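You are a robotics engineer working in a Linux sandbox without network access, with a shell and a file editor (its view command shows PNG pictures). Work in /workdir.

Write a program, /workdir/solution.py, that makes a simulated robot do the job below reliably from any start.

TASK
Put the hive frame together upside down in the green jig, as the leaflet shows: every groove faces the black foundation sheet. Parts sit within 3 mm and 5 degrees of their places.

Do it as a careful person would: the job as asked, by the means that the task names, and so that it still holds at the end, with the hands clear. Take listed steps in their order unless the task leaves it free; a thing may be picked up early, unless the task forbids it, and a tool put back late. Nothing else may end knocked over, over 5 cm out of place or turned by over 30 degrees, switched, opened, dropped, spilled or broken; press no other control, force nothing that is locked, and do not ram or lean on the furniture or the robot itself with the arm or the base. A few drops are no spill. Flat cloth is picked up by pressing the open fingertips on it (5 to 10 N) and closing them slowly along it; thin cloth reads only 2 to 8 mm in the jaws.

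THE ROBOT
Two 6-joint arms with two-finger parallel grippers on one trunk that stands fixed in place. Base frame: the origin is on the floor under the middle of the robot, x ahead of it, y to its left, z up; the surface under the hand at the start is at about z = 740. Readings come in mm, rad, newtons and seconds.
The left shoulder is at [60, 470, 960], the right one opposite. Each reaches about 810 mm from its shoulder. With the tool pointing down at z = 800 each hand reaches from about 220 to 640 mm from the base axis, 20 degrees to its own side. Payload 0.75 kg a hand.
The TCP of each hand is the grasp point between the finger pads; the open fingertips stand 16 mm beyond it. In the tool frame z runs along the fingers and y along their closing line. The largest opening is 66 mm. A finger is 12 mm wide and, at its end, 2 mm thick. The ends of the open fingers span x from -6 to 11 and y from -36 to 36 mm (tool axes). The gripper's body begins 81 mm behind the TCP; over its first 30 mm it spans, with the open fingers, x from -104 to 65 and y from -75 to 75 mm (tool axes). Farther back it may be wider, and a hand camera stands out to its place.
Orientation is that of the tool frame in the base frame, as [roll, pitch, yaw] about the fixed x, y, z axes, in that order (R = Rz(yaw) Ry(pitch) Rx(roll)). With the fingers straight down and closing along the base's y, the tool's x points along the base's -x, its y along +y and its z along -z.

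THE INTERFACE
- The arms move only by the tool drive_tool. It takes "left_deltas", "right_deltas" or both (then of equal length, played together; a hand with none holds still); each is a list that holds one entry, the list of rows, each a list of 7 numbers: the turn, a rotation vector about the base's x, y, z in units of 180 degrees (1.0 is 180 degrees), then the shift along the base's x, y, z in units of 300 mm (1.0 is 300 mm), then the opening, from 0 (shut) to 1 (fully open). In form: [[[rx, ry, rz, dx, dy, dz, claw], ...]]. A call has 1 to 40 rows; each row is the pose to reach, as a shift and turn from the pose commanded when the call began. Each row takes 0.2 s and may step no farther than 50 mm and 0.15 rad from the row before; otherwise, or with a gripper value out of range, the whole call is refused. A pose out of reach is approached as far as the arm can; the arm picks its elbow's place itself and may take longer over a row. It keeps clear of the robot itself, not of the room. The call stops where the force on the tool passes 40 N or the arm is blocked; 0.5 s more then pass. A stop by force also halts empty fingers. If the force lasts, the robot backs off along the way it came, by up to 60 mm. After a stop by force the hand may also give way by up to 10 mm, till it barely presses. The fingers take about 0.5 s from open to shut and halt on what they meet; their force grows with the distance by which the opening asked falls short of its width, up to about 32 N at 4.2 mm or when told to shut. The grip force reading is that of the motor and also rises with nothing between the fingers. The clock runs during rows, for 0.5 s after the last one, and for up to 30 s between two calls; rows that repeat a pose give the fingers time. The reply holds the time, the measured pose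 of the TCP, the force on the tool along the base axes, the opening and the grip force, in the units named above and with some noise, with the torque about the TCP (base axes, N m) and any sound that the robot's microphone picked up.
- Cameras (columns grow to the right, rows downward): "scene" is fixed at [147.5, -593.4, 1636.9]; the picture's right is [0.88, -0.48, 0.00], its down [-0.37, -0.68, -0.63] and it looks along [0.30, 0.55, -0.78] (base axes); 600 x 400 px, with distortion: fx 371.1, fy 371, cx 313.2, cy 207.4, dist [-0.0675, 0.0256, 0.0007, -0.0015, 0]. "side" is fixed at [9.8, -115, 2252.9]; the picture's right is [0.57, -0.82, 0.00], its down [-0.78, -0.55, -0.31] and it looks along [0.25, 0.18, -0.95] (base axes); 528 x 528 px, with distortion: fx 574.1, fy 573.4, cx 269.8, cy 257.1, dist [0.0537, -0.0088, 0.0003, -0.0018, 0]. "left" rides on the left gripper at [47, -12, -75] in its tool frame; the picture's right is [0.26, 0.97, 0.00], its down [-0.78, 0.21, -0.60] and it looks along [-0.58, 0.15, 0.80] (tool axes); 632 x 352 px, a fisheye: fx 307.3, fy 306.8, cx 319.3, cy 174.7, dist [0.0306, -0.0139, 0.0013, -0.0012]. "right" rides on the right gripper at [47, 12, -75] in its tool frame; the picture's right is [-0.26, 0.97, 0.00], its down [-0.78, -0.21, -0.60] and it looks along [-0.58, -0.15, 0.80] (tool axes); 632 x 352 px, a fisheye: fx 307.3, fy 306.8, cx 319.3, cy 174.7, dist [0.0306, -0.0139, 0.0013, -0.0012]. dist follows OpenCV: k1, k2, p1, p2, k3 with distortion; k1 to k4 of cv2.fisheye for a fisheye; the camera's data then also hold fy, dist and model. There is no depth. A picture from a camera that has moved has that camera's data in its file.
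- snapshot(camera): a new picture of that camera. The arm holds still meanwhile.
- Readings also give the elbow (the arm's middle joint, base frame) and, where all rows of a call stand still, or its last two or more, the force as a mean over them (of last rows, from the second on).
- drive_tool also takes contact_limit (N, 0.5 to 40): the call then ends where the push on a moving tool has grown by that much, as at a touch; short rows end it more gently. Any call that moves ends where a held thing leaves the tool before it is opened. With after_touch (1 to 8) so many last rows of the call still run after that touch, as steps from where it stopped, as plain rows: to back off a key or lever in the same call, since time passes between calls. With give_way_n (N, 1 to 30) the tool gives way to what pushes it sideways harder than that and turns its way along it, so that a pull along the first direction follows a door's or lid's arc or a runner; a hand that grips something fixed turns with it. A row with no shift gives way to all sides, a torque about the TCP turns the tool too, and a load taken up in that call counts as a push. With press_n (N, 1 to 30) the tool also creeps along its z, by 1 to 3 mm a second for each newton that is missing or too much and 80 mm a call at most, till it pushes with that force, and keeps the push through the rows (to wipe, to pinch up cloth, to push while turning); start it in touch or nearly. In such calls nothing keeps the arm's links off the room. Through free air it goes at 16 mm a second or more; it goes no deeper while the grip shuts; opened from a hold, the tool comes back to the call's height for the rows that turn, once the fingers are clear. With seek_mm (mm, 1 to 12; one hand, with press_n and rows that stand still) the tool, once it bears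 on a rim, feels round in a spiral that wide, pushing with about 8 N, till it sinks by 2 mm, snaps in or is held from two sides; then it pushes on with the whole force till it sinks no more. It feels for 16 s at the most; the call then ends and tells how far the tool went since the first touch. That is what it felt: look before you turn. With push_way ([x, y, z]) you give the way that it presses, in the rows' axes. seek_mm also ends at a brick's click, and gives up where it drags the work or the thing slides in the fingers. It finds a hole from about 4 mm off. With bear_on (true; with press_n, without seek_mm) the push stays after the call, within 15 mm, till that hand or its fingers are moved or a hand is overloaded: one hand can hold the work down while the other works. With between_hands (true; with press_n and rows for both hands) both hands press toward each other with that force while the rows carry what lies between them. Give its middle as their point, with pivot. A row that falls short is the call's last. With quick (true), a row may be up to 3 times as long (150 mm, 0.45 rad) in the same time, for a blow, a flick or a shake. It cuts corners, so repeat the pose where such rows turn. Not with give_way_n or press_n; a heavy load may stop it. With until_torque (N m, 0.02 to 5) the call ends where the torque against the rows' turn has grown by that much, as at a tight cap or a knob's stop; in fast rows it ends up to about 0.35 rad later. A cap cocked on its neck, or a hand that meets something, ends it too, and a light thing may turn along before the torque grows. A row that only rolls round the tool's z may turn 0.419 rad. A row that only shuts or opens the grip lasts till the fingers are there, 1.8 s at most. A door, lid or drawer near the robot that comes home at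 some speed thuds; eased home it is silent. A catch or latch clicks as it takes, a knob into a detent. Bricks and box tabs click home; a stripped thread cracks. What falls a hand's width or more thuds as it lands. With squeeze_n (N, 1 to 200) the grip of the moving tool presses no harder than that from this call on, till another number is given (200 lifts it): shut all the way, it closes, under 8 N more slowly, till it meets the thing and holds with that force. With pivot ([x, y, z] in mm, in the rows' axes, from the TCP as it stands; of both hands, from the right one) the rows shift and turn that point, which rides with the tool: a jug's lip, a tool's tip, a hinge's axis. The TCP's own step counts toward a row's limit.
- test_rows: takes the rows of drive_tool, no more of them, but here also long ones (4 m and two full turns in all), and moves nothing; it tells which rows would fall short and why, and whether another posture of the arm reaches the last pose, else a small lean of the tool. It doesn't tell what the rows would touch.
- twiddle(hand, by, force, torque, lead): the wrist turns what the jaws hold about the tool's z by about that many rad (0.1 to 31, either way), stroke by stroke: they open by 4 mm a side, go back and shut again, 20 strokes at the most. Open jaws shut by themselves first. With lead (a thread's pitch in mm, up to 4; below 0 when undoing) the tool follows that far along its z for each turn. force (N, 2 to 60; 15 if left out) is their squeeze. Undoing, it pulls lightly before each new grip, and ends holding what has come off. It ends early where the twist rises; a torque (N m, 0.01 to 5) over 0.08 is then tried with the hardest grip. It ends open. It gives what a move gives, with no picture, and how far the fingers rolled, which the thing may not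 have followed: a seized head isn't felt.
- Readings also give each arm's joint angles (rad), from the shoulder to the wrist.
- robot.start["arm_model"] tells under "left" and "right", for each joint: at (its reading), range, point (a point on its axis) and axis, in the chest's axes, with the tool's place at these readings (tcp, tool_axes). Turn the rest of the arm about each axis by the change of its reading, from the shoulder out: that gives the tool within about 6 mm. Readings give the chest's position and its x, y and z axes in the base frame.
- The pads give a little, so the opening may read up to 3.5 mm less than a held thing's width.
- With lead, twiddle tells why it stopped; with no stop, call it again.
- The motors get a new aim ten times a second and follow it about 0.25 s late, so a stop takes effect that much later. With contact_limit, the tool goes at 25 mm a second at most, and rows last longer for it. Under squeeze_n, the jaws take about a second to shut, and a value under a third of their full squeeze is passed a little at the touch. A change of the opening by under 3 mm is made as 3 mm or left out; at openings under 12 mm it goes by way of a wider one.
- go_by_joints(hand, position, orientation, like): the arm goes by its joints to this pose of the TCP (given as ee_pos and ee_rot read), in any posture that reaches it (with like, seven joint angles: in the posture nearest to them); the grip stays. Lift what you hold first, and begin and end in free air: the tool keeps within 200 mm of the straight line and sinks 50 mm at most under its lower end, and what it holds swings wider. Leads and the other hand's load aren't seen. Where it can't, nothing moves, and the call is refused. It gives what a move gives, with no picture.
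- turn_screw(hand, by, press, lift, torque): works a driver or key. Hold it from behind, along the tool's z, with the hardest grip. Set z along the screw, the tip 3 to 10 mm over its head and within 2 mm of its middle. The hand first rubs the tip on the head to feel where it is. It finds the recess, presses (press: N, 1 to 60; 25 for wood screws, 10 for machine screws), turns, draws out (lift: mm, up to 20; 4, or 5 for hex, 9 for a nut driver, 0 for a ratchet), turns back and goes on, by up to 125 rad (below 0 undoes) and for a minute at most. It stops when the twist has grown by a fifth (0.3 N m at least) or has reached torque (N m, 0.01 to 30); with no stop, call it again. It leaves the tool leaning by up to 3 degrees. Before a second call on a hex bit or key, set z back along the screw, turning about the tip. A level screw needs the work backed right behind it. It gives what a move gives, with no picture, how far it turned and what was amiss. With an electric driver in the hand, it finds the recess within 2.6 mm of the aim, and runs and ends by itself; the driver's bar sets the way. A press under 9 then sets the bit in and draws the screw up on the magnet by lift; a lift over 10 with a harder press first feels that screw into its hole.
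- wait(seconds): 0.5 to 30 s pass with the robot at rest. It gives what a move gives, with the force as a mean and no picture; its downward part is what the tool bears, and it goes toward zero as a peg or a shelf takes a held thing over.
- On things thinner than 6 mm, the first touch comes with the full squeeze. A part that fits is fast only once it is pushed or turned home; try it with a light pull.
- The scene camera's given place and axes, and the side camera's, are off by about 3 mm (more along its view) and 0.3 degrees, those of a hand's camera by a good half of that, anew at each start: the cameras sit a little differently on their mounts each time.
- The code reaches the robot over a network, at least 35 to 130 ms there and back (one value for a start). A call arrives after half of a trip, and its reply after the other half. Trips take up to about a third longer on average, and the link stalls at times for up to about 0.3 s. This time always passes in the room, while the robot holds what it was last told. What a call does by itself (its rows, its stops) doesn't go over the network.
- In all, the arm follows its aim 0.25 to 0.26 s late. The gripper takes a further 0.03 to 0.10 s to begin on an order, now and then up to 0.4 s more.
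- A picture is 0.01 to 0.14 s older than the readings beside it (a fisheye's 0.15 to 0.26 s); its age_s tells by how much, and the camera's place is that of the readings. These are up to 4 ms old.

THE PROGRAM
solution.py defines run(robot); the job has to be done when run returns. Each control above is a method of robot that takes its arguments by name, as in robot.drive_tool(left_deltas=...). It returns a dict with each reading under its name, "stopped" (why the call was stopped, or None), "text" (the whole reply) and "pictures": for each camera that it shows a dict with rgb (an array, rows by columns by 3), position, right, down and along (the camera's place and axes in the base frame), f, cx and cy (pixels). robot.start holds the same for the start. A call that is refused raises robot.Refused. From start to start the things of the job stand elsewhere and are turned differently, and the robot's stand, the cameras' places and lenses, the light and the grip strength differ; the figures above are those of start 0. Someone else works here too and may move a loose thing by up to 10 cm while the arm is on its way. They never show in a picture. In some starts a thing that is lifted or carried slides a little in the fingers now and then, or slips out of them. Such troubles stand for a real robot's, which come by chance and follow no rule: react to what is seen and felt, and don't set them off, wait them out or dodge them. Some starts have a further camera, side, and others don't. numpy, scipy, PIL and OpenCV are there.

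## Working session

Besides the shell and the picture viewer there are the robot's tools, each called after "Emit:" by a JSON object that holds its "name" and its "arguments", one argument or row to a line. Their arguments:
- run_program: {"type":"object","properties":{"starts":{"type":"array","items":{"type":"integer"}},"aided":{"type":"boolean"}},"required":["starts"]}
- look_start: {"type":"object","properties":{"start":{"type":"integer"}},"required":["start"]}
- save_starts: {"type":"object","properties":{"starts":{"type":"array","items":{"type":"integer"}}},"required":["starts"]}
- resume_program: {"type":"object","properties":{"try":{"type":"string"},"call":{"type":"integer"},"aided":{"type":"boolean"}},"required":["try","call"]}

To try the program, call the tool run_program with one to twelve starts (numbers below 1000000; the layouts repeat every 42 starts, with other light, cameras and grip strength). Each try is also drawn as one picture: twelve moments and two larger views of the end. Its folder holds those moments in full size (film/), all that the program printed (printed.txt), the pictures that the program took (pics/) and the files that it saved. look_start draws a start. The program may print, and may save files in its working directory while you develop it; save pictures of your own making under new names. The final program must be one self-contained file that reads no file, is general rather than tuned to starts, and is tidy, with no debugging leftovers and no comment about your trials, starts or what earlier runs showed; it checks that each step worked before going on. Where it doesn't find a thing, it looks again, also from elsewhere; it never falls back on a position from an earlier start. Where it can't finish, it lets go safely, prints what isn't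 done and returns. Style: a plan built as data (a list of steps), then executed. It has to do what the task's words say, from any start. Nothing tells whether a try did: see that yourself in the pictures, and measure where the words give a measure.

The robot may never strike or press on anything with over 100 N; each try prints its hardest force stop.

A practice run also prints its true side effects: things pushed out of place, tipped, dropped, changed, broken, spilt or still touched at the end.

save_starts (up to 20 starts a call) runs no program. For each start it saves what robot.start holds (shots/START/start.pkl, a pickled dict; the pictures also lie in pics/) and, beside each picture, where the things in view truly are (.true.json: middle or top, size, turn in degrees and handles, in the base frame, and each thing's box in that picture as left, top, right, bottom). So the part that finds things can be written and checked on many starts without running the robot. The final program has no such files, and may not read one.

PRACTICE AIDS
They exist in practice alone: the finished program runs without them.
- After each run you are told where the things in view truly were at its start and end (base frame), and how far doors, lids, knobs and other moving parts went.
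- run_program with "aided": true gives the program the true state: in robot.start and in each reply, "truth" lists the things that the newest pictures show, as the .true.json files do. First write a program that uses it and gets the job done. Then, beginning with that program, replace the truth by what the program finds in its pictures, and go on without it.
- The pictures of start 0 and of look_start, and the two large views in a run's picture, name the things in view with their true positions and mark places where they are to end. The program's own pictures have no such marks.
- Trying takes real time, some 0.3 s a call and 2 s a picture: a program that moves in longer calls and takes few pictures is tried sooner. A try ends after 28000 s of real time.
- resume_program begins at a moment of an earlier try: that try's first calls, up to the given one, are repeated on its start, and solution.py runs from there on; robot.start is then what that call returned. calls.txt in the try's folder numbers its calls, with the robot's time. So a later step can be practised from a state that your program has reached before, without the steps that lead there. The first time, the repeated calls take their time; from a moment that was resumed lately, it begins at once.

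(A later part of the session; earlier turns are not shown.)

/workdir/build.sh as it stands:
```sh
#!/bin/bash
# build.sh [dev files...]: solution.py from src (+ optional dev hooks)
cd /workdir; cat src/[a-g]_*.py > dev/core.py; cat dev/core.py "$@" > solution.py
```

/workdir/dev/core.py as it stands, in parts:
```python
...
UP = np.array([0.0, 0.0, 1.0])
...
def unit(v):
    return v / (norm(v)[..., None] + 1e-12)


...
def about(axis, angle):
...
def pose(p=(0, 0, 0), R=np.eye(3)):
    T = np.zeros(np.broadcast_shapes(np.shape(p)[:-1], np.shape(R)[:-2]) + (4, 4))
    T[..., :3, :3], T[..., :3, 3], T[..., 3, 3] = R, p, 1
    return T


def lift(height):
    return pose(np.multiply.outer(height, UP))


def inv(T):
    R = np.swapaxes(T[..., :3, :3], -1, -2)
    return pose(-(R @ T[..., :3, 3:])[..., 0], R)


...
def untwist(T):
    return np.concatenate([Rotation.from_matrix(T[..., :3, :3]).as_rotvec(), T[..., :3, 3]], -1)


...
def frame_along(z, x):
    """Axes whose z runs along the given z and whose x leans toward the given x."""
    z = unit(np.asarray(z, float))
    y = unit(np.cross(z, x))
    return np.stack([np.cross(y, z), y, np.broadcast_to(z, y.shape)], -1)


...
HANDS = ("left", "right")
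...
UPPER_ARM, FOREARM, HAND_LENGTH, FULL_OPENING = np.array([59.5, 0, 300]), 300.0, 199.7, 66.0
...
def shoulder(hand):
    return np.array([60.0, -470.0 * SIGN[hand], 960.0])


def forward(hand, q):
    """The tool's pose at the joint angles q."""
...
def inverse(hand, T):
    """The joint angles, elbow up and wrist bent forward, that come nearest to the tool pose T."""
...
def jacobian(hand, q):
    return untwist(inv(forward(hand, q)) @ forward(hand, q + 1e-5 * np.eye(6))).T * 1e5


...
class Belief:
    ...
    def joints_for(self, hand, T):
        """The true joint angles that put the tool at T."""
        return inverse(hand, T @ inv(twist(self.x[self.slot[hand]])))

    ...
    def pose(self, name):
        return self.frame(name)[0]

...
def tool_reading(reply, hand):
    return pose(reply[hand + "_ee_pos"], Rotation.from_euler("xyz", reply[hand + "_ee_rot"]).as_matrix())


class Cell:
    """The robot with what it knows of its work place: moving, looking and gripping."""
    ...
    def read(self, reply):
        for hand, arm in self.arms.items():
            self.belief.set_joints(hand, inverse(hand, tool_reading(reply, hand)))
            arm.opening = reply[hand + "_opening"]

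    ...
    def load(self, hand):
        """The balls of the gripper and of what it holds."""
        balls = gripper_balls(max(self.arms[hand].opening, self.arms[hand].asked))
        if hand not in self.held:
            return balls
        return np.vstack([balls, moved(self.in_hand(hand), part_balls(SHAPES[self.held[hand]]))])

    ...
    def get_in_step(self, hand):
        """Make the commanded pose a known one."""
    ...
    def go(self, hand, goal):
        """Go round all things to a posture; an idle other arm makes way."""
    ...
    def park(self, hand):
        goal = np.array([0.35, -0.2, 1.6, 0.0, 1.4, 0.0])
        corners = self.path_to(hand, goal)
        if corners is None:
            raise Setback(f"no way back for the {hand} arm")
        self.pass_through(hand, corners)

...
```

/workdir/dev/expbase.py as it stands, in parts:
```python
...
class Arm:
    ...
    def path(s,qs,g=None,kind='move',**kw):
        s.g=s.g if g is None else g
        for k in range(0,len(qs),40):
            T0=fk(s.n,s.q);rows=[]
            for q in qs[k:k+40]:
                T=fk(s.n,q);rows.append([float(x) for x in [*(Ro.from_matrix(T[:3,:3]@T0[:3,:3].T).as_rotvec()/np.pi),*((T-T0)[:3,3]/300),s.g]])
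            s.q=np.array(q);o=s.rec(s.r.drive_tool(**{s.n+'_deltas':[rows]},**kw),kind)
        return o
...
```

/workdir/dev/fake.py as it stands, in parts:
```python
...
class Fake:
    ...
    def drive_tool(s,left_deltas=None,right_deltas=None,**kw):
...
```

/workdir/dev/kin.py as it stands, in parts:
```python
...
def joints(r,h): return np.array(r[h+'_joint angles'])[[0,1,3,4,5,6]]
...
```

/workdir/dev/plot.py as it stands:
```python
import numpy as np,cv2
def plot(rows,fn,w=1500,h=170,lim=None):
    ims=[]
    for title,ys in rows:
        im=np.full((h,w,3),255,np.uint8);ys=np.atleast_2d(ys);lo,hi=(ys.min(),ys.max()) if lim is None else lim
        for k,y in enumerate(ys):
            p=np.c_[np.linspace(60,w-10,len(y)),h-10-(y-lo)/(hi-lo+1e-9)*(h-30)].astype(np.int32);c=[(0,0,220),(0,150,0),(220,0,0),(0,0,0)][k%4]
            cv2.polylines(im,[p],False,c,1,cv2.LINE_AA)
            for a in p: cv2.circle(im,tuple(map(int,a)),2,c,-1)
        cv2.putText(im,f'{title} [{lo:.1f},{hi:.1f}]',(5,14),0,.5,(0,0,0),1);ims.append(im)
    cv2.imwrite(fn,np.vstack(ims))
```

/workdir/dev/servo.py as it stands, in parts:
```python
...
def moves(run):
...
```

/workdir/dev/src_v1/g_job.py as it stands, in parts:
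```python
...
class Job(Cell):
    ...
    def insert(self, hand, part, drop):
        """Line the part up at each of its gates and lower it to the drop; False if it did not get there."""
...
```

```bash
cd /workdir; python dev/servo.py 15_0 50 97 | cut -c1-220; python - <<'E'
import sys,pickle;sys.path.insert(0,'/workdir/dev')
from core import *
np.set_printoptions(precision=1,suppress=True,linewidth=220)
for k,C,R,qr in pickle.load(open('/workdir/runs/014_start0/out.pkl','rb')):
    print(k,(inverse('right',R)-inverse('right',C))*1e3,(R-C)[:3,3],untwist(R@inv(C))[:3]*1e3)
E
```

```text
50 r 7 dc [-5.9  9.4  3.1 -4.2  8.2  4. ] dq [ -4.3  13.1 -11.2  -1.    5.8  13.5] q-c [ 3.  10.9  9.9 -1.4 -1.7 -0.4] dp [ 1.8 -1.8 -4.6] F [-3. -1.  2.]
51 r 3 dc [-0.   9.3 -9.  -1.9  1.4 -3. ] dq [-0.4  7.3 -4.1 -0.8  1.9  1.4] q-c [ 2.6  8.8 14.9 -0.2 -1.2  4. ] dp [ 0.  -0.3 -3.3] F [-17. -10.   1.]
52 r 3 dc [ 0.3  8.5 -6.8 -0.5 -1.7 -6. ] dq [ -0.7   5.7  -2.4   1.1  -8.2 -14.3] q-c [ 1.6  6.  19.2  1.4 -7.7 -4.3] dp [ 1.8  0.1 -2.4] F [-11.  -5.   2.]
53 r 3 dc [ 1.   4.4  1.1  1.2 -3.  -3.1] dq [ 0.7  3.  -1.9 -3.5  1.6  1.8] q-c [ 1.3  4.6 16.3 -3.4 -3.1  0.6] dp [-0.4 -0.1 -1.7] F [-8. -4.  2.]
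54 r 3 dc [ 0.8  4.5  1.5  2.3 -4.8 -4. ] dq [-0.  10.2 -4.6 -1.1  0.4 -1. ] q-c [ 0.5 10.3 10.2 -6.8  2.1  3.6] dp [-0.1 -0.2 -5. ] F [-11.  -6.   3.]
55 r 3 dc [ 0.7  3.4  0.8  3.2 -4.4 -4.1] dq [-0.3  5.   0.1  1.2 -2.7 -2.2] q-c [-0.5 11.9  9.5 -8.8  3.8  5.5] dp [ 0.1 -0.2 -3. ] F [-13.  -8.   2.]
58 r 3 dc [ 1.7  4.5  1.8  2.8 -5.8 -4.1] dq [ 0.6  2.7 -0.3  2.1 -9.  -5.1] q-c [-1.6 10.1  7.3 -9.4  0.6  4.5] dp [ 1.2  0.8 -1.1] F [-3. -3.  3.]
59 r 4 dc [ 1.   0.9  8.8  4.8 -6.5 -6.9] dq [  0.4  -1.3   8.2   5.9 -10.2  -9.1] q-c [-2.2  7.8  6.7 -8.3 -3.   2.3] dp [ 0.1  0.4 -1.1] F [3. 2. 3.]
60 r 4 dc [ 0.5  2.4  5.2  3.  -2.  -3.7] dq [ 1.   1.3 13.8  5.5 -5.8 -7. ] q-c [-1.8  6.7 15.3 -5.7 -6.8 -1.1] dp [-2.4 -0.4 -4.9] F [5. 2. 2.]
61 r 2 dc [-0.2  5.4 -6.6 -0.4  1.2  0.8] dq [-0.2 -0.3  2.2  2.8 -2.7 -2.8] q-c [ -1.8   1.   24.1  -2.5 -10.7  -4.7] dp [ 0.1  0.1 -0.2] F [3. 2. 2.]
62 r 2 dc [-0.3  5.4 -7.5 -1.1  2.7  1.7] dq [  0.5  15.5 -17.3  -0.1  12.5   0. ] q-c [-1.  11.1 14.3 -1.4 -0.9 -6.3] dp [-0.8  0.9 -4.1] F [-17.  -9.   1.]
65 r 7 dc [ -1.9 -68.2 -19.6 -27.4  43.4  48.1] dq [ -1.  -37.  -13.2 -27.6  35.5  50.8] q-c [-0.1 42.3 20.7 -1.6 -8.8 -3.6] dp [ 0.9 -1.6 24.1] F [ 3.  1. -7.]
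66 r 15 dc [  0.4  25.2  17.5   7.2  -9.9 -12.1] dq [-0.1 -4.6 10.9  3.2 -1.4 -6.8] q-c [-0.7 12.5 14.1 -5.5 -0.3  1.7] dp [-1.5 -0.6 -0.5] F [-11.  -6.  -1.]
67 r 4 dc [  0.4  11.1 -10.    2.5  -4.5  -4.4] dq [-0.1  8.3 -9.8  0.6 -2.3 -1.9] q-c [-1.2  9.7 14.3 -7.4  1.9  4.2] dp [ 1.6  0.8 -1.7] F [-16. -10.   2.]
68 r 3 dc [ 0.4  5.2  0.9  3.6 -6.4 -6.4] dq [ 0.1  4.7 -1.   2.2 -3.4 -6.2] q-c [-1.5  9.2 12.4 -8.8  4.9  4.3] dp [ 0.3  0.3 -2.3] F [-9. -6.  2.]
69 r 3 dc [ 0.3  4.2  2.6  3.4 -6.3 -5.5] dq [-0.6  5.2 -1.3  5.2 -2.  -6.9] q-c [-2.5 10.3  8.5 -7.   9.2  3. ] dp [ 0.2  0.3 -2.2] F [-10.  -6.   3.]
70 r 5 dc [  0.3   6.    6.9   4.8 -11.   -9.4] dq [ 0.9 10.   0.1  2.6 -8.2 -4.9] q-c [-1.9 14.3  1.7 -9.2 12.1  7.4] dp [ 0.1  0.5 -5.9] F [-10.  -6.   2.]
73 r 3 dc [ 0.4 -0.1 10.5  3.9 -8.6 -7.5] dq [-0.2 -0.1  1.7  3.  -8.5 -6.6] q-c [ -2.5  14.3  -7.  -10.1  12.1   8.4] dp [1.3 0.4 0. ] F [3. 1. 3.]
74 r 4 dc [ 0.3 -1.1 12.   3.4 -7.4 -6.5] dq [ 0.1  1.6  5.2  3.  -7.9 -6.9] q-c [ -2.7  17.  -13.9 -10.5  11.7   8. ] dp [ 0.2  0.  -2.3] F [2. 0. 5.]
75 r 4 dc [ 0.4 -0.3 10.2  2.6 -5.4 -4.3] dq [ -0.5   0.6  19.1   6.6  -7.4 -12.1] q-c [-3.6 18.  -5.  -6.6  9.7  0.2] dp [-2.5 -1.5 -6.2] F [7. 3. 2.]
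78 r 6 dc [ -2.1 -50.8 -49.5 -32.8  58.3  58. ] dq [  0.3 -24.6 -27.4 -25.8  45.4  51.2] q-c [-1.2 44.1 17.1  0.5 -3.1 -6.6] dp [-0.1 -0.2 21.2] F [ 5.  3. -7.]
79 r 15 dc [  0.1  24.9  17.7   6.  -11.9 -10.4] dq [  0.4  -2.8  12.4   2.2 -11.9  -3.2] q-c [-0.9 16.4 11.8 -3.4 -3.2  0.6] dp [-0.1 -0.3 -2. ] F [3. 2. 1.]
80 r 4 dc [ 0.5  8.1 -4.5  3.2 -4.7 -6.9] dq [ 0.1  3.9 -7.7  0.   0.9 -3.2] q-c [-1.2 12.2  8.6 -6.6  2.4  4.4] dp [0.9 0.7 0.2] F [-17. -10.   1.]
81 r 3 dc [ 0.3  4.6  1.7  3.1 -5.4 -5.6] dq [-0.1  4.3 -1.2  1.3 -1.9 -1.8] q-c [-1.7 11.9  5.8 -8.4  5.9  8.2] dp [ 0.2  0.1 -2.1] F [-8. -6.  2.]
82 r 6 dc [  0.3   9.    6.9   7.  -12.7 -13.5] dq [  0.1   8.9  -0.9   6.2 -13.9 -13.9] q-c [-1.9 11.8 -1.9 -9.2  4.7  7.8] dp [ 1.7  1.  -4.3] F [ 0. -0.  3.]
83 r 4 dc [ 0.4 -1.5 13.   4.4 -7.  -7.5] dq [  1.1  -0.6  22.5   6.9 -14.5 -13. ] q-c [-1.2 12.7  7.6 -6.7 -2.8  2.3] dp [-2.3 -0.7 -6.4] F [6. 4. 1.]
86 r 6 dc [-0.1  9.7  3.3  5.2 -9.  -9.7] dq [ -0.3   1.7   7.4   7.4  -9.7 -14.7] q-c [-1.5  4.6 11.7 -4.5 -3.5 -2.7] dp [ 0.1  0.1 -2.6] F [2. 1. 3.]
87 r 3 dc [-0.3  8.1 -6.2 -0.1  0.8  1.7] dq [ 0.2 13.9 -6.6 -2.   4.9  6.4] q-c [-0.9 10.4 11.2 -6.4  0.6  2. ] dp [-1.1 -0.4 -6.8] F [-9. -6.  3.]
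90 r 6 dc [-0.  14.4 -4.4  4.2 -7.3 -8.1] dq [ 0.3 13.3 -6.7 -1.6 -3.5 -1.1] q-c [ -0.6   9.2   9.  -12.2   4.5   9. ] dp [ 0.5  0.  -6.2] F [-14.  -8.   2.]
91 r 6 dc [ -0.3  13.9  -2.8   6.6  -9.9 -11.5] dq [-0.  15.  -5.3  3.4 -5.  -7.4] q-c [ -0.4  10.3   6.5 -15.3   9.4  13.2] dp [ 0.2  0.2 -7.2] F [-13.  -9.   3.]
92 r 6 dc [ -0.3  11.6   1.    8.7 -12.9 -14.6] dq [ -0.2   8.   -1.2  17.9 -15.  -21.2] q-c [-0.3  6.8  4.3 -6.1  7.4  6.5] dp [ 1.7  2.2 -2.4] F [1. 1. 4.]
93 r 5 dc [ -1.4   6.9   8.    7.6 -11.5 -15.2] dq [  0.2  11.5   2.1   5.9  -9.9 -13.2] q-c [ 1.4 11.4 -1.7 -7.9  8.9  8.5] dp [-0.2  0.  -7.2] F [ 2. -0.  3.]
94 r 5 dc [ -1.4   8.3   1.9   6.5 -10.3 -13. ] dq [  0.6   9.5   7.   11.2 -17.8 -15.5] q-c [ 3.3 12.6  3.4 -3.3  1.4  6. ] dp [ 0.2  0.5 -6.9] F [-10.  -5.   3.]
95 r 5 dc [-0.4  8.7  2.9  4.  -8.6 -9.1] dq [ -0.9   7.4  -0.3   1.6  -0.4 -10.8] q-c [ 2.8 11.3  0.2 -5.7  9.6  4.3] dp [-0.5 -0.8 -4.4] F [-4. -2.  5.]
96 r 6 dc [ 0.7 12.  -1.3  2.7 -8.2 -3.7] dq [  0.2  15.1  -1.2   2.4 -13.7  -5.5] q-c [ 2.3 14.3  0.3 -5.9  4.   2.5] dp [ 0.7 -0.4 -8.7] F [-5. -3.  4.]
[ 0.3 -0.2  1.6  0.   1.4 -0. ]
same [ 0.9  6.6  9.3 10.2  3.3 -7. ] [-2.8 -2.6 -8.3] [-13.3  16.3  -3.7]
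same [ 1.1  4.4  7.3  9.5  5.9 -4.2] [-2.3 -2.5 -6.1] [-9.6 12.4 -6.7]
same [ 1.  10.5  5.4 13.7  3.9 -9.7] [-2.5 -2.2 -9.5] [-13.8  18.3  -4.5]
same [ 1.  10.6 -0.7 13.2  5.9 -8.3] [-1.3 -1.4 -7.2] [-9.6 13.4 -6.7]
same [2.  6.2 1.7 5.7 5.6 0.4] [-1.4 -0.9 -4.7] [-4.9  7.4 -6. ]
same [-1.2  6.4  3.6  4.9  1.7 -1.4] [-0.7 -2.1 -5.6] [-6.4  9.4 -4.6]
offs [ 0.6 10.1 -1.1 10.3  4.3 -6.7] [-1.  -1.1 -6.5] [-8.5 11.4 -5. ]
offs [ 1.7  8.7 -1.2  8.9  4.5 -4.5] [-1.2 -0.5 -5.5] [-6.4  9.4 -4.6]
offs [ 0.4  9.5 -0.9  7.2  3.3 -3.2] [-0.7 -0.9 -5.9] [-6.4  9.4 -4.6]
offs [2.4 3.8 4.  5.6 5.2 0.2] [-1.9 -0.9 -4.1] [-4.9  7.4 -5. ]
offs [ 2.2  7.4  2.6 13.3  6.1 -8.7] [-2.2 -1.3 -6.5] [-10.1  13.4  -5.6]
offs [ 2.6  8.6  7.5  7.9  5.6 -2.6] [-3.  -1.9 -8.4] [-12.2  14.4  -5. ]
offs [ 0.4  5.7  4.5  8.3  2.5 -3. ] [-1.7 -1.7 -5.8] [-6.4 11.4 -4.6]
offs [ 1.1  6.3  7.3  5.5  1.2 -2. ] [-2.3 -1.5 -7. ] [-9.1 12.4 -1.9]
len [ 1.5  7.7  0.3  9.1  6.2 -4.4] [-1.3 -1.1 -5.4] [-7.4  9.4 -6.3]
len [ 3.2  4.3  0.1 10.2  7.3 -4.5] [-1.8 -0.3 -3.4] [-4.9  7.4 -6. ]
len [ 2.3  3.1  2.7 11.8  7.  -6.4] [-2.  -1.2 -3.8] [-6.4  9.4 -6.6]
len [ 1.4  4.   1.3 10.9  3.5 -6.5] [-1.5 -0.7 -3.9] [-4.9  9.4 -4. ]
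len [  1.7   6.7   1.9  13.9   4.1 -10.2] [-2. -1. -6.] [-9.1 13.4 -3.9]
len [ 3.2  7.4  1.  11.4  5.4 -6. ] [-2.2 -0.3 -5.8] [-7.5 11.4 -4.3]
len [ 3.   6.8  1.6  8.3  5.4 -2.8] [-2.  -0.4 -5.3] [-6.4  9.4 -4.6]
len [ 2.5  7.9 -1.9  8.1  6.4 -2.3] [-1.2 -0.2 -4.6] [-4.9  7.4 -6. ]
rot [ 2.9  6.8  0.2  6.7  5.9 -5. ] [-1.6 -0.2 -4.6] [-8.5  7.4 -3. ]
rot [ 5.7  7.9 -1.1  7.1  6.3 -4.1] [-2.4  1.3 -4.8] [-7.4  7.4 -1.3]
rot [ 1.1  9.7  8.2  8.4  4.5 -6.3] [-2.7 -2.6 -9.5] [-15.9  16.3  -4. ]
rot [-0.1  8.3 -1.8 11.2 -0.4 -6.8] [-0.7 -0.3 -5.5] [-3.9 11.4 -2.3]
rot [ 0.3  4.4  2.3 10.5 -1.1 -9.5] [-1.4 -0.6 -4.7] [-6.5 11.4  0.4]
rot [ 1.1  6.  -0.8 10.4  1.9 -4.8] [-1.1 -0.2 -4.3] [-2.8  9.5 -3.6]
rot [-0.9  6.1 10.   1.4 -1.5  0.1] [-1.9 -2.4 -7.6] [-10.1  12.4  -0.6]
rot [-0.5  6.6 12.4  0.6  0.3  1.8] [-2.4 -3.  -8.6] [-12.2  13.3  -2. ]
slow [ 2.2  5.1  8.9 -0.2  0.2  2.2] [-2.6 -0.9 -6.3] [-8.5  9.4  1. ]
slow [ 2.7  5.6  5.6 -0.1  0.7  4.3] [-2.2 -0.1 -5.4] [-4.9  7.4 -0. ]
slow [ 2.9  5.8  6.1 -0.4  1.8  4.5] [-2.3 -0.3 -5.6] [-5.9  7.4 -0.7]
slow [4.2 3.7 6.4 0.2 2.3 4.7] [-2.7  0.3 -4.5] [-4.4  6.4 -0.1]
slow [ 2.6  3.9  8.6 -1.2  1.5  5.4] [-2.5 -0.8 -5.3] [-5.9  7.4 -0.7]
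slow [ 2.   3.9 10.2 -0.6 -0.2  3.5] [-2.7 -1.1 -6.1] [-7.5  9.4  0.7]
slow [ 1.2  6.1  9.1  5.   0.5 -3.2] [-2.6 -1.7 -7.5] [-11.2  13.3  -0.3]
slow [ 1.9  4.5  9.  -3.5 -1.1  6.8] [-2.3 -0.7 -5.7] [-5.4  7.4  1.1]
jump [ 0.5  7.5  3.  -0.2  2.3  5.9] [-1.  -1.1 -5.4] [-3.8  6.5 -4.3]
jump [0.9 9.3 2.  0.6 2.8 3.9] [-1.  -0.9 -6.2] [-5.9  7.4 -3.7]
jump [-1.6  6.7 11.  -8.8 -2.1 12.9] [-1.2 -2.5 -7.3] [-5.9  7.4 -1.7]
jump [-0.5  6.1 10.1 -7.1  1.1 12.2] [-1.5 -2.4 -6.6] [-5.9  6.4 -3.7]
jump [-1.3  6.3  6.1 -2.9  1.   6.1] [-0.7 -2.2 -5.6] [-5.9  6.4 -3.7]
jump [-4.5 10.1  7.  -4.8 -2.2  5.3] [ 0.1 -3.5 -8.1] [-9.5  9.4 -2.7]
jump [-2.   8.7  2.  -1.8 -0.8  2.3] [ 0.1 -1.6 -5.7] [-6.4  6.4 -1.6]
jump [ 0.4  6.8  3.9 -1.7 -0.6  3. ] [-1.  -0.7 -5.3] [-5.9  6.4  0.3]
hold [ 1.4  4.6 10.8 -1.8  0.3  4. ] [-2.5 -1.6 -6.5] [-9.   9.4  0.1]
hold [1.3 8.2 9.3 0.8 0.4 1.7] [-2.6 -1.6 -8.4] [-11.1  12.3  -0.3]
hold [-0.9  7.7  4.1 -3.1 -0.9  4.1] [-0.6 -1.3 -5.8] [-6.4  6.4 -0.6]
hold [ 2.1  7.9  8.5 -3.1 -0.3  6. ] [-2.4 -0.8 -7.5] [-8.5  9.4  1. ]
hold [ 3.6  7.1  8.1 -3.5  2.8  9.3] [-2.7 -0.5 -6.7] [-6.4  7.4 -1.6]
hold [ 2.5  8.3  5.7 -2.5  2.4  6.3] [-2.  -0.6 -6.7] [-7.4  7.4 -1.3]
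hold [ 4.   5.8  7.1 -2.2  3.7  7.7] [-2.7 -0.3 -5.7] [-5.9  6.4 -1.7]
hold [ 1.4  5.8  9.8 -4.7  1.3  8.3] [-2.2 -1.5 -6.5] [-7.4  7.4 -1.3]
down3 [ 1.   5.8  9.   2.3  0.6 -0.4] [-2.4 -1.7 -7. ] [-10.1  11.4  -0.6]
down3 [ 1.5  4.8  7.3 -1.1  0.6  4.4] [-2.  -1.  -5.4] [-5.9  7.4 -0.7]
down3 [ 1.2  6.4  5.8 -1.4  0.4  4.6] [-1.7 -0.9 -5.8] [-5.9  7.4 -0.7]
down3 [ 1.6  7.7  4.6 -0.7  1.7  4.4] [-1.7 -0.8 -6.1] [-6.4  7.4 -1.6]
down3 [ 0.9  6.7  5.6 -3.1  0.5  5.8] [-1.5 -1.  -5.7] [-5.9  6.4 -0.7]
down3 [1.6 6.3 3.3 2.6 2.  0. ] [-1.6 -0.7 -5.1] [-6.4  7.4 -1.6]
down3 [1.8 6.7 2.6 0.5 3.5 2.7] [-1.4 -0.7 -4.8] [-5.9  5.4 -2.7]
down3 [ 0.7  3.7  4.6 -2.2 -0.1  5.2] [-1.2 -0.7 -3.7] [-2.8  4.5 -0.6]
down3 [ 0.8  5.2  5.  -4.1  0.4  5.9] [-1.3 -0.8 -4.5] [-4.8  4.4 -0. ]
down3 [ 1.7  7.5  3.4 -3.6  2.4  8.4] [-1.4 -0.6 -5.2] [-3.8  4.4 -2.3]
down3 [ 1.2  3.2  9.1 -6.6  0.4 10.3] [-2.  -1.2 -4.5] [-3.8  4.4 -0.3]
down3 [ 2.   3.1  7.8 -2.2  2.   4.8] [-2.2 -1.1 -4.3] [-5.9  5.4 -0.7]
down3 [ 0.6  3.   8.9 -5.4 -0.9  7.3] [-1.9 -1.3 -4.5] [-4.9  5.4  1. ]
down3 [1.3 5.2 6.8 3.4 1.6 0.8] [-2.3 -1.6 -5.7] [-6.9  9.4 -2.4]
up [  0.5  32.9  20.5 -11.3  -6.7  14.8] [ -5.1  -3.8 -26.1] [-29.3  31.7   4.7]
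down8 [ 0.2 17.2 15.9 -1.5 -4.3  6. ] [ -4.   -3.1 -16.1] [-17.7  23.2   1.5]
down8 [ 0.9  4.5 12.6 -1.2 -1.1  4.7] [-2.9 -2.1 -7.2] [-8.5 11.4 -0. ]
down8 [ 0.2  5.7 10.9 -3.7 -0.6  8.6] [-2.3 -2.2 -7. ] [-6.4  9.4 -1.6]
down8 [ 0.3  5.1  9.4 -0.9 -0.   4.1] [-2.2 -2.1 -6.3] [-7.5  9.4 -1.3]
down8 [1.  6.5 7.1 1.5 1.9 0.5] [-2.2 -1.9 -6.4] [-9.5  9.4 -1.7]
down8 [ 0.4  4.2  9.  -4.2 -1.7  6. ] [-2.1 -1.5 -5.4] [-5.9  7.4  1.3]
down8 [1.1 6.5 6.8 1.3 0.9 1.1] [-2.3 -1.7 -6.3] [-8.5  9.4 -1. ]
down8 [ 0.5  5.6 10.9 -0.8 -1.1  3.3] [-2.9 -2.4 -7.1] [-9.1 11.4  0.1]
```

```bash
cd /workdir; cat > dev/j2.py <<'E'
import sys;sys.path.insert(0,'/workdir/dev')
from servo import *
def torque(m):
    h=m['h'];R=m['R'][:3,:3];F=np.array(m['read'][h+'_wrist_force']);M=np.array(m['read'][h+'_moment'])
    return jacobian(h,m['q']).T@np.r_[R.T@M,R.T@F/1000]
if __name__=='__main__':
    last={}
    for m in moves(sys.argv[1]):
        h=m['h']
        if h in last and int(sys.argv[2])<=m['call']<=int(sys.argv[3]):
            l=last[h]
            print(m['call'],h[0],len(m['c']),'dc',(m['c'][-1]-l['c'][-1])*1e3,'dq',(m['q']-l['q'])*1e3,'q-c',(m['q']-m['c'][-1])*1e3,'tau',torque(m)*[10,10,10,100,100,100],'qr',(m['qr']-m['q'])*1e3)
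        last[h]=m
E
python dev/j2.py 15_0 50 97 | cut -c1-250
```

```text
50 r 7 dc [-5.9  9.4  3.1 -4.2  8.2  4. ] dq [ -4.3  13.1 -11.2  -1.    5.8  13.5] q-c [ 3.  10.9  9.9 -1.4 -1.7 -0.4] tau [ 8.1 -6.2  2.5 12.8 68.4 -0. ] qr [ 0.7 -1.2  0.8  0.4 -0.8 -0.2]
51 r 3 dc [-0.   9.3 -9.  -1.9  1.4 -3. ] dq [-0.4  7.3 -4.1 -0.8  1.9  1.4] q-c [ 2.6  8.8 14.9 -0.2 -1.2  4. ] tau [ 22.6  10.3  37.6 -29.  336.5   7.4] qr [ 0.2  0.6 -0.1  1.3 -0.7 -1.6]
52 r 3 dc [ 0.3  8.5 -6.8 -0.5 -1.7 -6. ] dq [ -0.7   5.7  -2.4   1.1  -8.2 -14.3] q-c [ 1.6  6.  19.2  1.4 -7.7 -4.3] tau [ 22.4   1.3  20.6  10.9 213.7   4.4] qr [ 0.9 -0.1 -1.7 -1.8  0.5  0.7]
53 r 3 dc [ 1.   4.4  1.1  1.2 -3.  -3.1] dq [ 0.7  3.  -1.9 -3.5  1.6  1.8] q-c [ 1.3  4.6 16.3 -3.4 -3.1  0.6] tau [ 11.1  -4.2  12.7  -1.6 168.6   0.2] qr [ 0.1  0.9  0.2  1.7  0.8 -3.1]
54 r 3 dc [ 0.8  4.5  1.5  2.3 -4.8 -4. ] dq [-0.  10.2 -4.6 -1.1  0.4 -1. ] q-c [ 0.5 10.3 10.2 -6.8  2.1  3.6] tau [ 19.8  -0.1  21.9 -10.6 259.5  -2.6] qr [ 0.1 -1.3  4.7  2.8 -3.5 -4.1]
55 r 3 dc [ 0.7  3.4  0.8  3.2 -4.4 -4.1] dq [-0.3  5.   0.1  1.2 -2.7 -2.2] q-c [-0.5 11.9  9.5 -8.8  3.8  5.5] tau [ 17.5   9.3  32.5 -43.  315.3  -0.4] qr [ 0.4 -2.3  2.7  1.7 -2.9 -2.9]
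58 r 3 dc [ 1.7  4.5  1.8  2.8 -5.8 -4.1] dq [ 0.6  2.7 -0.3  2.1 -9.  -5.1] q-c [-1.6 10.1  7.3 -9.4  0.6  4.5] tau [  1.  -10.2   2.2  -2.4  90.8  -2.6] qr [-0.2 -2.   3.   3.5 -1.8 -3.8]
59 r 4 dc [ 1.   0.9  8.8  4.8 -6.5 -6.9] dq [  0.4  -1.3   8.2   5.9 -10.2  -9.1] q-c [-2.2  7.8  6.7 -8.3 -3.   2.3] tau [ -2.6 -19.  -15.   30.4 -42.3  -2.5] qr [ 0.4 -0.6 -1.2  0.6  1.3 -1.7]
60 r 4 dc [ 0.5  2.4  5.2  3.  -2.  -3.7] dq [ 1.   1.3 13.8  5.5 -5.8 -7. ] q-c [-1.8  6.7 15.3 -5.7 -6.8 -1.1] tau [-11.1 -19.3 -18.   14.7 -77.5  -7.5] qr [-0.5 -1.9  2.   2.1 -1.9 -2.7]
61 r 2 dc [-0.2  5.4 -6.6 -0.4  1.2  0.8] dq [-0.2 -0.3  2.2  2.8 -2.7 -2.8] q-c [ -1.8   1.   24.1  -2.5 -10.7  -4.7] tau [ -1.5 -17.9 -15.4  28.1 -48.1  -6. ] qr [-0.3 -1.6 -0.2  1.3 -1.2 -1.9]
62 r 2 dc [-0.3  5.4 -7.5 -1.1  2.7  1.7] dq [  0.5  15.5 -17.3  -0.1  12.5   0. ] q-c [-1.  11.1 14.3 -1.4 -0.9 -6.3] tau [ 30.   14.6  39.6 -37.5 342.8  -2. ] qr [-0.8 -1.1  2.1  1.3  0.3  0.1]
65 r 7 dc [ -1.9 -68.2 -19.6 -27.4  43.4  48.1] dq [ -1.  -37.  -13.2 -27.6  35.5  50.8] q-c [-0.1 42.3 20.7 -1.6 -8.8 -3.6] tau [ -7.2  40.8  17.1 -65.6 -60.9   5.3] qr [-0.8  0.9 -0.7  0.9  1.8 -1.7]
66 r 15 dc [  0.4  25.2  17.5   7.2  -9.9 -12.1] dq [-0.1 -4.6 10.9  3.2 -1.4 -6.8] q-c [-0.7 12.5 14.1 -5.5 -0.3  1.7] tau [ 16.   18.5  30.  -44.  212.1  -1.4] qr [-0.7 -1.5  2.4  2.7 -1.8 -1.9]
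67 r 4 dc [  0.4  11.1 -10.    2.5  -4.5  -4.4] dq [-0.1  8.3 -9.8  0.6 -2.3 -1.9] q-c [-1.2  9.7 14.3 -7.4  1.9  4.2] tau [ 22.8   6.2  35.2 -37.1 357.6  -2.9] qr [-0.6  1.2  0.2  2.1  1.5 -2. ]
68 r 3 dc [ 0.4  5.2  0.9  3.6 -6.4 -6.4] dq [ 0.1  4.7 -1.   2.2 -3.4 -6.2] q-c [-1.5  9.2 12.4 -8.8  4.9  4.3] tau [ 11.9  -1.5  18.3 -24.9 221.6  -6.5] qr [-0.6 -0.5  1.2  4.  -0.1 -2.8]
69 r 3 dc [ 0.3  4.2  2.6  3.4 -6.3 -5.5] dq [-0.6  5.2 -1.3  5.2 -2.  -6.9] q-c [-2.5 10.3  8.5 -7.   9.2  3. ] tau [ 15.2  -3.2  18.  -15.4 232.8  -5.9] qr [ 1.  -0.7  2.5 -0.2 -1.1  0.1]
70 r 5 dc [  0.3   6.    6.9   4.8 -11.   -9.4] dq [ 0.9 10.   0.1  2.6 -8.2 -4.9] q-c [-1.9 14.3  1.7 -9.2 12.1  7.4] tau [ 14.8  -0.4  19.9 -21.6 235.4  -4.3] qr [ 0.1  0.3  0.3  1.2  0.1 -2. ]
73 r 3 dc [ 0.4 -0.1 10.5  3.9 -8.6 -7.5] dq [-0.2 -0.1  1.7  3.  -8.5 -6.6] q-c [ -2.5  14.3  -7.  -10.1  12.1   8.4] tau [ -7.9 -21.7 -16.7  21.3 -51.2  -5.9] qr [ 0.3  0.4  0.6  1.2 -0.4 -2.4]
74 r 4 dc [ 0.3 -1.1 12.   3.4 -7.4 -6.5] dq [ 0.1  1.6  5.2  3.  -7.9 -6.9] q-c [ -2.7  17.  -13.9 -10.5  11.7   8. ] tau [ -5.7 -29.9 -19.1  35.6 -30.4  -6.6] qr [ 0.2  0.8  0.5  2.3  0.5 -2.5]
75 r 4 dc [ 0.4 -0.3 10.2  2.6 -5.4 -4.3] dq [ -0.5   0.6  19.1   6.6  -7.4 -12.1] q-c [-3.6 18.  -5.  -6.6  9.7  0.2] tau [ -14.5  -21.1  -23.5   24.4 -127.1   -1.8] qr [ 0.7  0.1  0.3  0.7 -1.1 -0.4]
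78 r 6 dc [ -2.1 -50.8 -49.5 -32.8  58.3  58. ] dq [  0.3 -24.6 -27.4 -25.8  45.4  51.2] q-c [-1.2 44.1 17.1  0.5 -3.1 -6.6] tau [  -7.2   37.9    9.9  -55.7 -117.6   -0.5] qr [ 0.4 -0.2  1.8  2.4 -0.6 -2.6]
79 r 15 dc [  0.1  24.9  17.7   6.  -11.9 -10.4] dq [  0.4  -2.8  12.4   2.2 -11.9  -3.2] q-c [-0.9 16.4 11.8 -3.4 -3.2  0.6] tau [ -3.9  -7.5  -9.9   6.9 -65.8  -6. ] qr [-0.   0.6 -0.6  0.3  2.4 -1.4]
80 r 4 dc [ 0.5  8.1 -4.5  3.2 -4.7 -6.9] dq [ 0.1  3.9 -7.7  0.   0.9 -3.2] q-c [-1.2 12.2  8.6 -6.6  2.4  4.4] tau [ 23.1  14.8  40.6 -43.5 352.6   4.6] qr [-0.1  0.7  0.   1.3 -0.5 -1.2]
81 r 3 dc [ 0.3  4.6  1.7  3.1 -5.4 -5.6] dq [-0.1  4.3 -1.2  1.3 -1.9 -1.8] q-c [-1.7 11.9  5.8 -8.4  5.9  8.2] tau [  4.6  -3.3  15.7 -31.6 195.7  -5. ] qr [-0.  -0.6  0.2 -0.  -0.6 -1.5]
82 r 6 dc [  0.3   9.    6.9   7.  -12.7 -13.5] dq [  0.1   8.9  -0.9   6.2 -13.9 -13.9] q-c [-1.9 11.8 -1.9 -9.2  4.7  7.8] tau [  1.  -19.4  -9.8  25.3  17.   -3.3] qr [-0.2 -0.5  2.1  2.8 -1.7 -1.6]
83 r 4 dc [ 0.4 -1.5 13.   4.4 -7.  -7.5] dq [  1.1  -0.6  22.5   6.9 -14.5 -13. ] q-c [-1.2 12.7  7.6 -6.7 -2.8  2.3] tau [  -4.3  -14.3  -19.3   31.6 -111.6   -3.8] qr [-1.3  0.1 -0.4  0.8 -0.2 -2.6]
86 r 6 dc [-0.1  9.7  3.3  5.2 -9.  -9.7] dq [ -0.3   1.7   7.4   7.4  -9.7 -14.7] q-c [-1.5  4.6 11.7 -4.5 -3.5 -2.7] tau [ -0.2 -20.7 -14.6  27.8 -25.7  -8. ] qr [-0.9 -1.6  0.1  0.5 -0.5  0.2]
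87 r 3 dc [-0.3  8.1 -6.2 -0.1  0.8  1.7] dq [ 0.2 13.9 -6.6 -2.   4.9  6.4] q-c [-0.9 10.4 11.2 -6.4  0.6  2. ] tau [  8.3  -4.4  16.4  -9.8 191.5   3.8] qr [-1.1 -1.4  1.8  1.5 -1.4 -1.2]
90 r 6 dc [-0.  14.4 -4.4  4.2 -7.3 -8.1] dq [ 0.3 13.3 -6.7 -1.6 -3.5 -1.1] q-c [ -0.6   9.2   9.  -12.2   4.5   9. ] tau [ 19.9   9.4  33.3 -37.9 317.5  -1. ] qr [-1.4 -0.7  1.4  3.   0.  -4.2]
91 r 6 dc [ -0.3  13.9  -2.8   6.6  -9.9 -11.5] dq [-0.  15.  -5.3  3.4 -5.  -7.4] q-c [ -0.4  10.3   6.5 -15.3   9.4  13.2] tau [ 13.4   5.4  30.3 -50.6 306.2  -4.6] qr [-1.4  0.2  1.7  0.6 -0.  -3.8]
92 r 6 dc [ -0.3  11.6   1.    8.7 -12.9 -14.6] dq [ -0.2   8.   -1.2  17.9 -15.  -21.2] q-c [-0.3  6.8  4.3 -6.1  7.4  6.5] tau [  2.7 -21.8 -12.9  38.4  -2.7   1.4] qr [-1.2 -0.8  3.   1.6 -3.  -3.6]
93 r 5 dc [ -1.4   6.9   8.    7.6 -11.5 -15.2] dq [  0.2  11.5   2.1   5.9  -9.9 -13.2] q-c [ 1.4 11.4 -1.7 -7.9  8.9  8.5] tau [ -5.9 -18.9 -11.3  13.7 -12.2  -2.1] qr [ 0.6 -0.3  0.9  1.7 -0.1 -2.4]
94 r 5 dc [ -1.4   8.3   1.9   6.5 -10.3 -13. ] dq [  0.6   9.5   7.   11.2 -17.8 -15.5] q-c [ 3.3 12.6  3.4 -3.3  1.4  6. ] tau [ 18.5  -2.5  17.3   8.7 201.3   4.4] qr [ 0.  -0.8  0.9  0.6  0.7 -1.9]
95 r 5 dc [-0.4  8.7  2.9  4.  -8.6 -9.1] dq [ -0.9   7.4  -0.3   1.6  -0.4 -10.8] q-c [ 2.8 11.3  0.2 -5.7  9.6  4.3] tau [ 10.4 -20.1  -2.6  24.8  99.2  -1.9] qr [ 0.9 -0.1  1.2  1.  -0.9 -0.1]
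96 r 6 dc [ 0.7 12.  -1.3  2.7 -8.2 -3.7] dq [  0.2  15.1  -1.2   2.4 -13.7  -5.5] q-c [ 2.3 14.3  0.3 -5.9  4.   2.5] tau [  6.9 -10.6   5.3   4.1 128.3  -1.3] qr [ 0.8 -1.2  2.4  0.5 -1.1 -1.6]
```

```bash
cd /workdir; cat > dev/exp10.py <<'E'

import pickle
def run(robot):
    c=Cell(robot);c.surveyed=True;out=[]
    for h in HANDS: c.get_in_step(h)
    c.park("left");h="right";arm=c.arms[h]
    T0=pose((560,-20,960),frame_along((0.3,0.7,-.65),UP))
    c.go(h,c.belief.joints_for(h,T0));C=[forward(h,arm.command)]
    print(arm.command)
    def call(kind,T,n=1):
        d=np.r_[Rotation.from_matrix(T[:3,:3]@C[0][:3,:3].T).as_rotvec()/np.pi,(T-C[0])[:3,3]/300,1.0].tolist()
        o=robot.drive_tool(right_deltas=[[d]*n]);C[0]=T
        out.append((kind,T,tool_reading(o,h),o['right_joint angles']))
    for k in range(6): call('still',C[0])
    for k in range(40): call('roll',C[0]@pose(R=about(Z,0.001)))
    for k in range(40): call('unroll',C[0]@pose(R=about(Z,-0.001)))
    for k in range(50): call('down',lift(-0.25)@C[0])
    r=unit((C[0]@[0,0,-HAND_LENGTH,1])[:3]-shoulder(h))
    for k in range(40): call('in',pose(-0.25*r)@C[0])
    for k in range(40): call('out',pose(0.25*r)@C[0])
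    s=unit(np.cross(r,UP))
    for k in range(30): call('side',pose(0.25*s)@C[0])
    for k in range(30): call('back',pose(-0.25*s)@C[0])
    pickle.dump(out,open("out.pkl","wb"))
E
./build.sh dev/exp10.py; python - <<'E'
import sys;sys.path.insert(0,'/workdir/dev')
from core import *
print(inverse('right',pose((560,-20,960),frame_along((0.3,0.7,-.65),UP))))
E
```

```text
[0.61417738 0.72624323 1.02942906 0.65499261 0.71351803 2.23532193]
```

Emit:
{"name": "run_program", "arguments": {
  "starts": [0]
}}

```text
start 0: the program ran to its end; ended at 218 s after 280 calls; force stops 0; side effects: none; picture: runs/016_start0/film.png
truly, at the start (base frame, mm): frame top bar middle [455.0, -320.0, 769.0], turned -102.0 degrees; frame end bar middle [540.0, 299.0, 829.0], turned -106.0 degrees; frame end bar middle [512.0, 203.0, 829.0], turned -106.0 degrees; foundation sheet middle [588.0, 233.0, 820.0], turned -106.0 degrees; frame bottom bar middle [513.0, -332.0, 765.0], turned -102.0 degrees; bar rest middle [484.0, -326.0, 750.0], turned -102.0 degrees
truly, at the end (base frame, mm): frame top bar middle [455.0, -320.0, 769.0], turned -102.0 degrees; frame end bar middle [540.0, 299.0, 829.0], turned -106.0 degrees; frame end bar middle [512.0, 203.0, 829.0], turned -106.0 degrees; foundation sheet middle [588.0, 233.0, 820.0], turned -106.0 degrees; frame bottom bar middle [513.0, -332.0, 765.0], turned -102.0 degrees; hive frame leaflet middle [797.0, 43.0, 873.0], turned -83.0 degrees; frame parts rack middle [555.0, 243.0, 761.0], turned -106.0 degrees; bar rest middle [484.0, -326.0, 750.0], turned -102.0 degrees
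[0.61117751 0.71563179 1.01465506 0.65859758 0.70940051 2.23632193]
```

```bash
cd /workdir; ./build.sh dev/hooks.py; cat > dev/j3.py <<'E'
import sys,pickle;sys.path.insert(0,'/workdir/dev')
from core import *
from plot import plot
O=pickle.load(open(sys.argv[1],'rb'))
C=np.array([o[1] for o in O]);R=np.array([o[2] for o in O]);qr=np.delete(np.array([o[3] for o in O]),2,1)
c=inverse('right',C);q=inverse('right',R)
rows=[(f'J{j+1} cmd(red) read(green) joints(blue)',np.array([c[:,j]-c[0,j],q[:,j]-c[0,j],qr[:,j]-c[0,j]])*1e3) for j in range(6)]
rows.append(('R-C xyz',(R-C)[:,:3,3].T))
plot(rows,'/workdir/view/a.png',w=1600,h=180)
print([ (o[0],k) for k,o in enumerate(O) if k==0 or O[k-1][0]!=o[0]])
print(set(o[3][2] for o in O))
E
python dev/j3.py runs/016_start0/out.pkl
```

```text
[('still', 0), ('roll', 6), ('unroll', 46), ('down', 86), ('in', 136), ('out', 176), ('side', 216), ('back', 246)]
{0.0}
```

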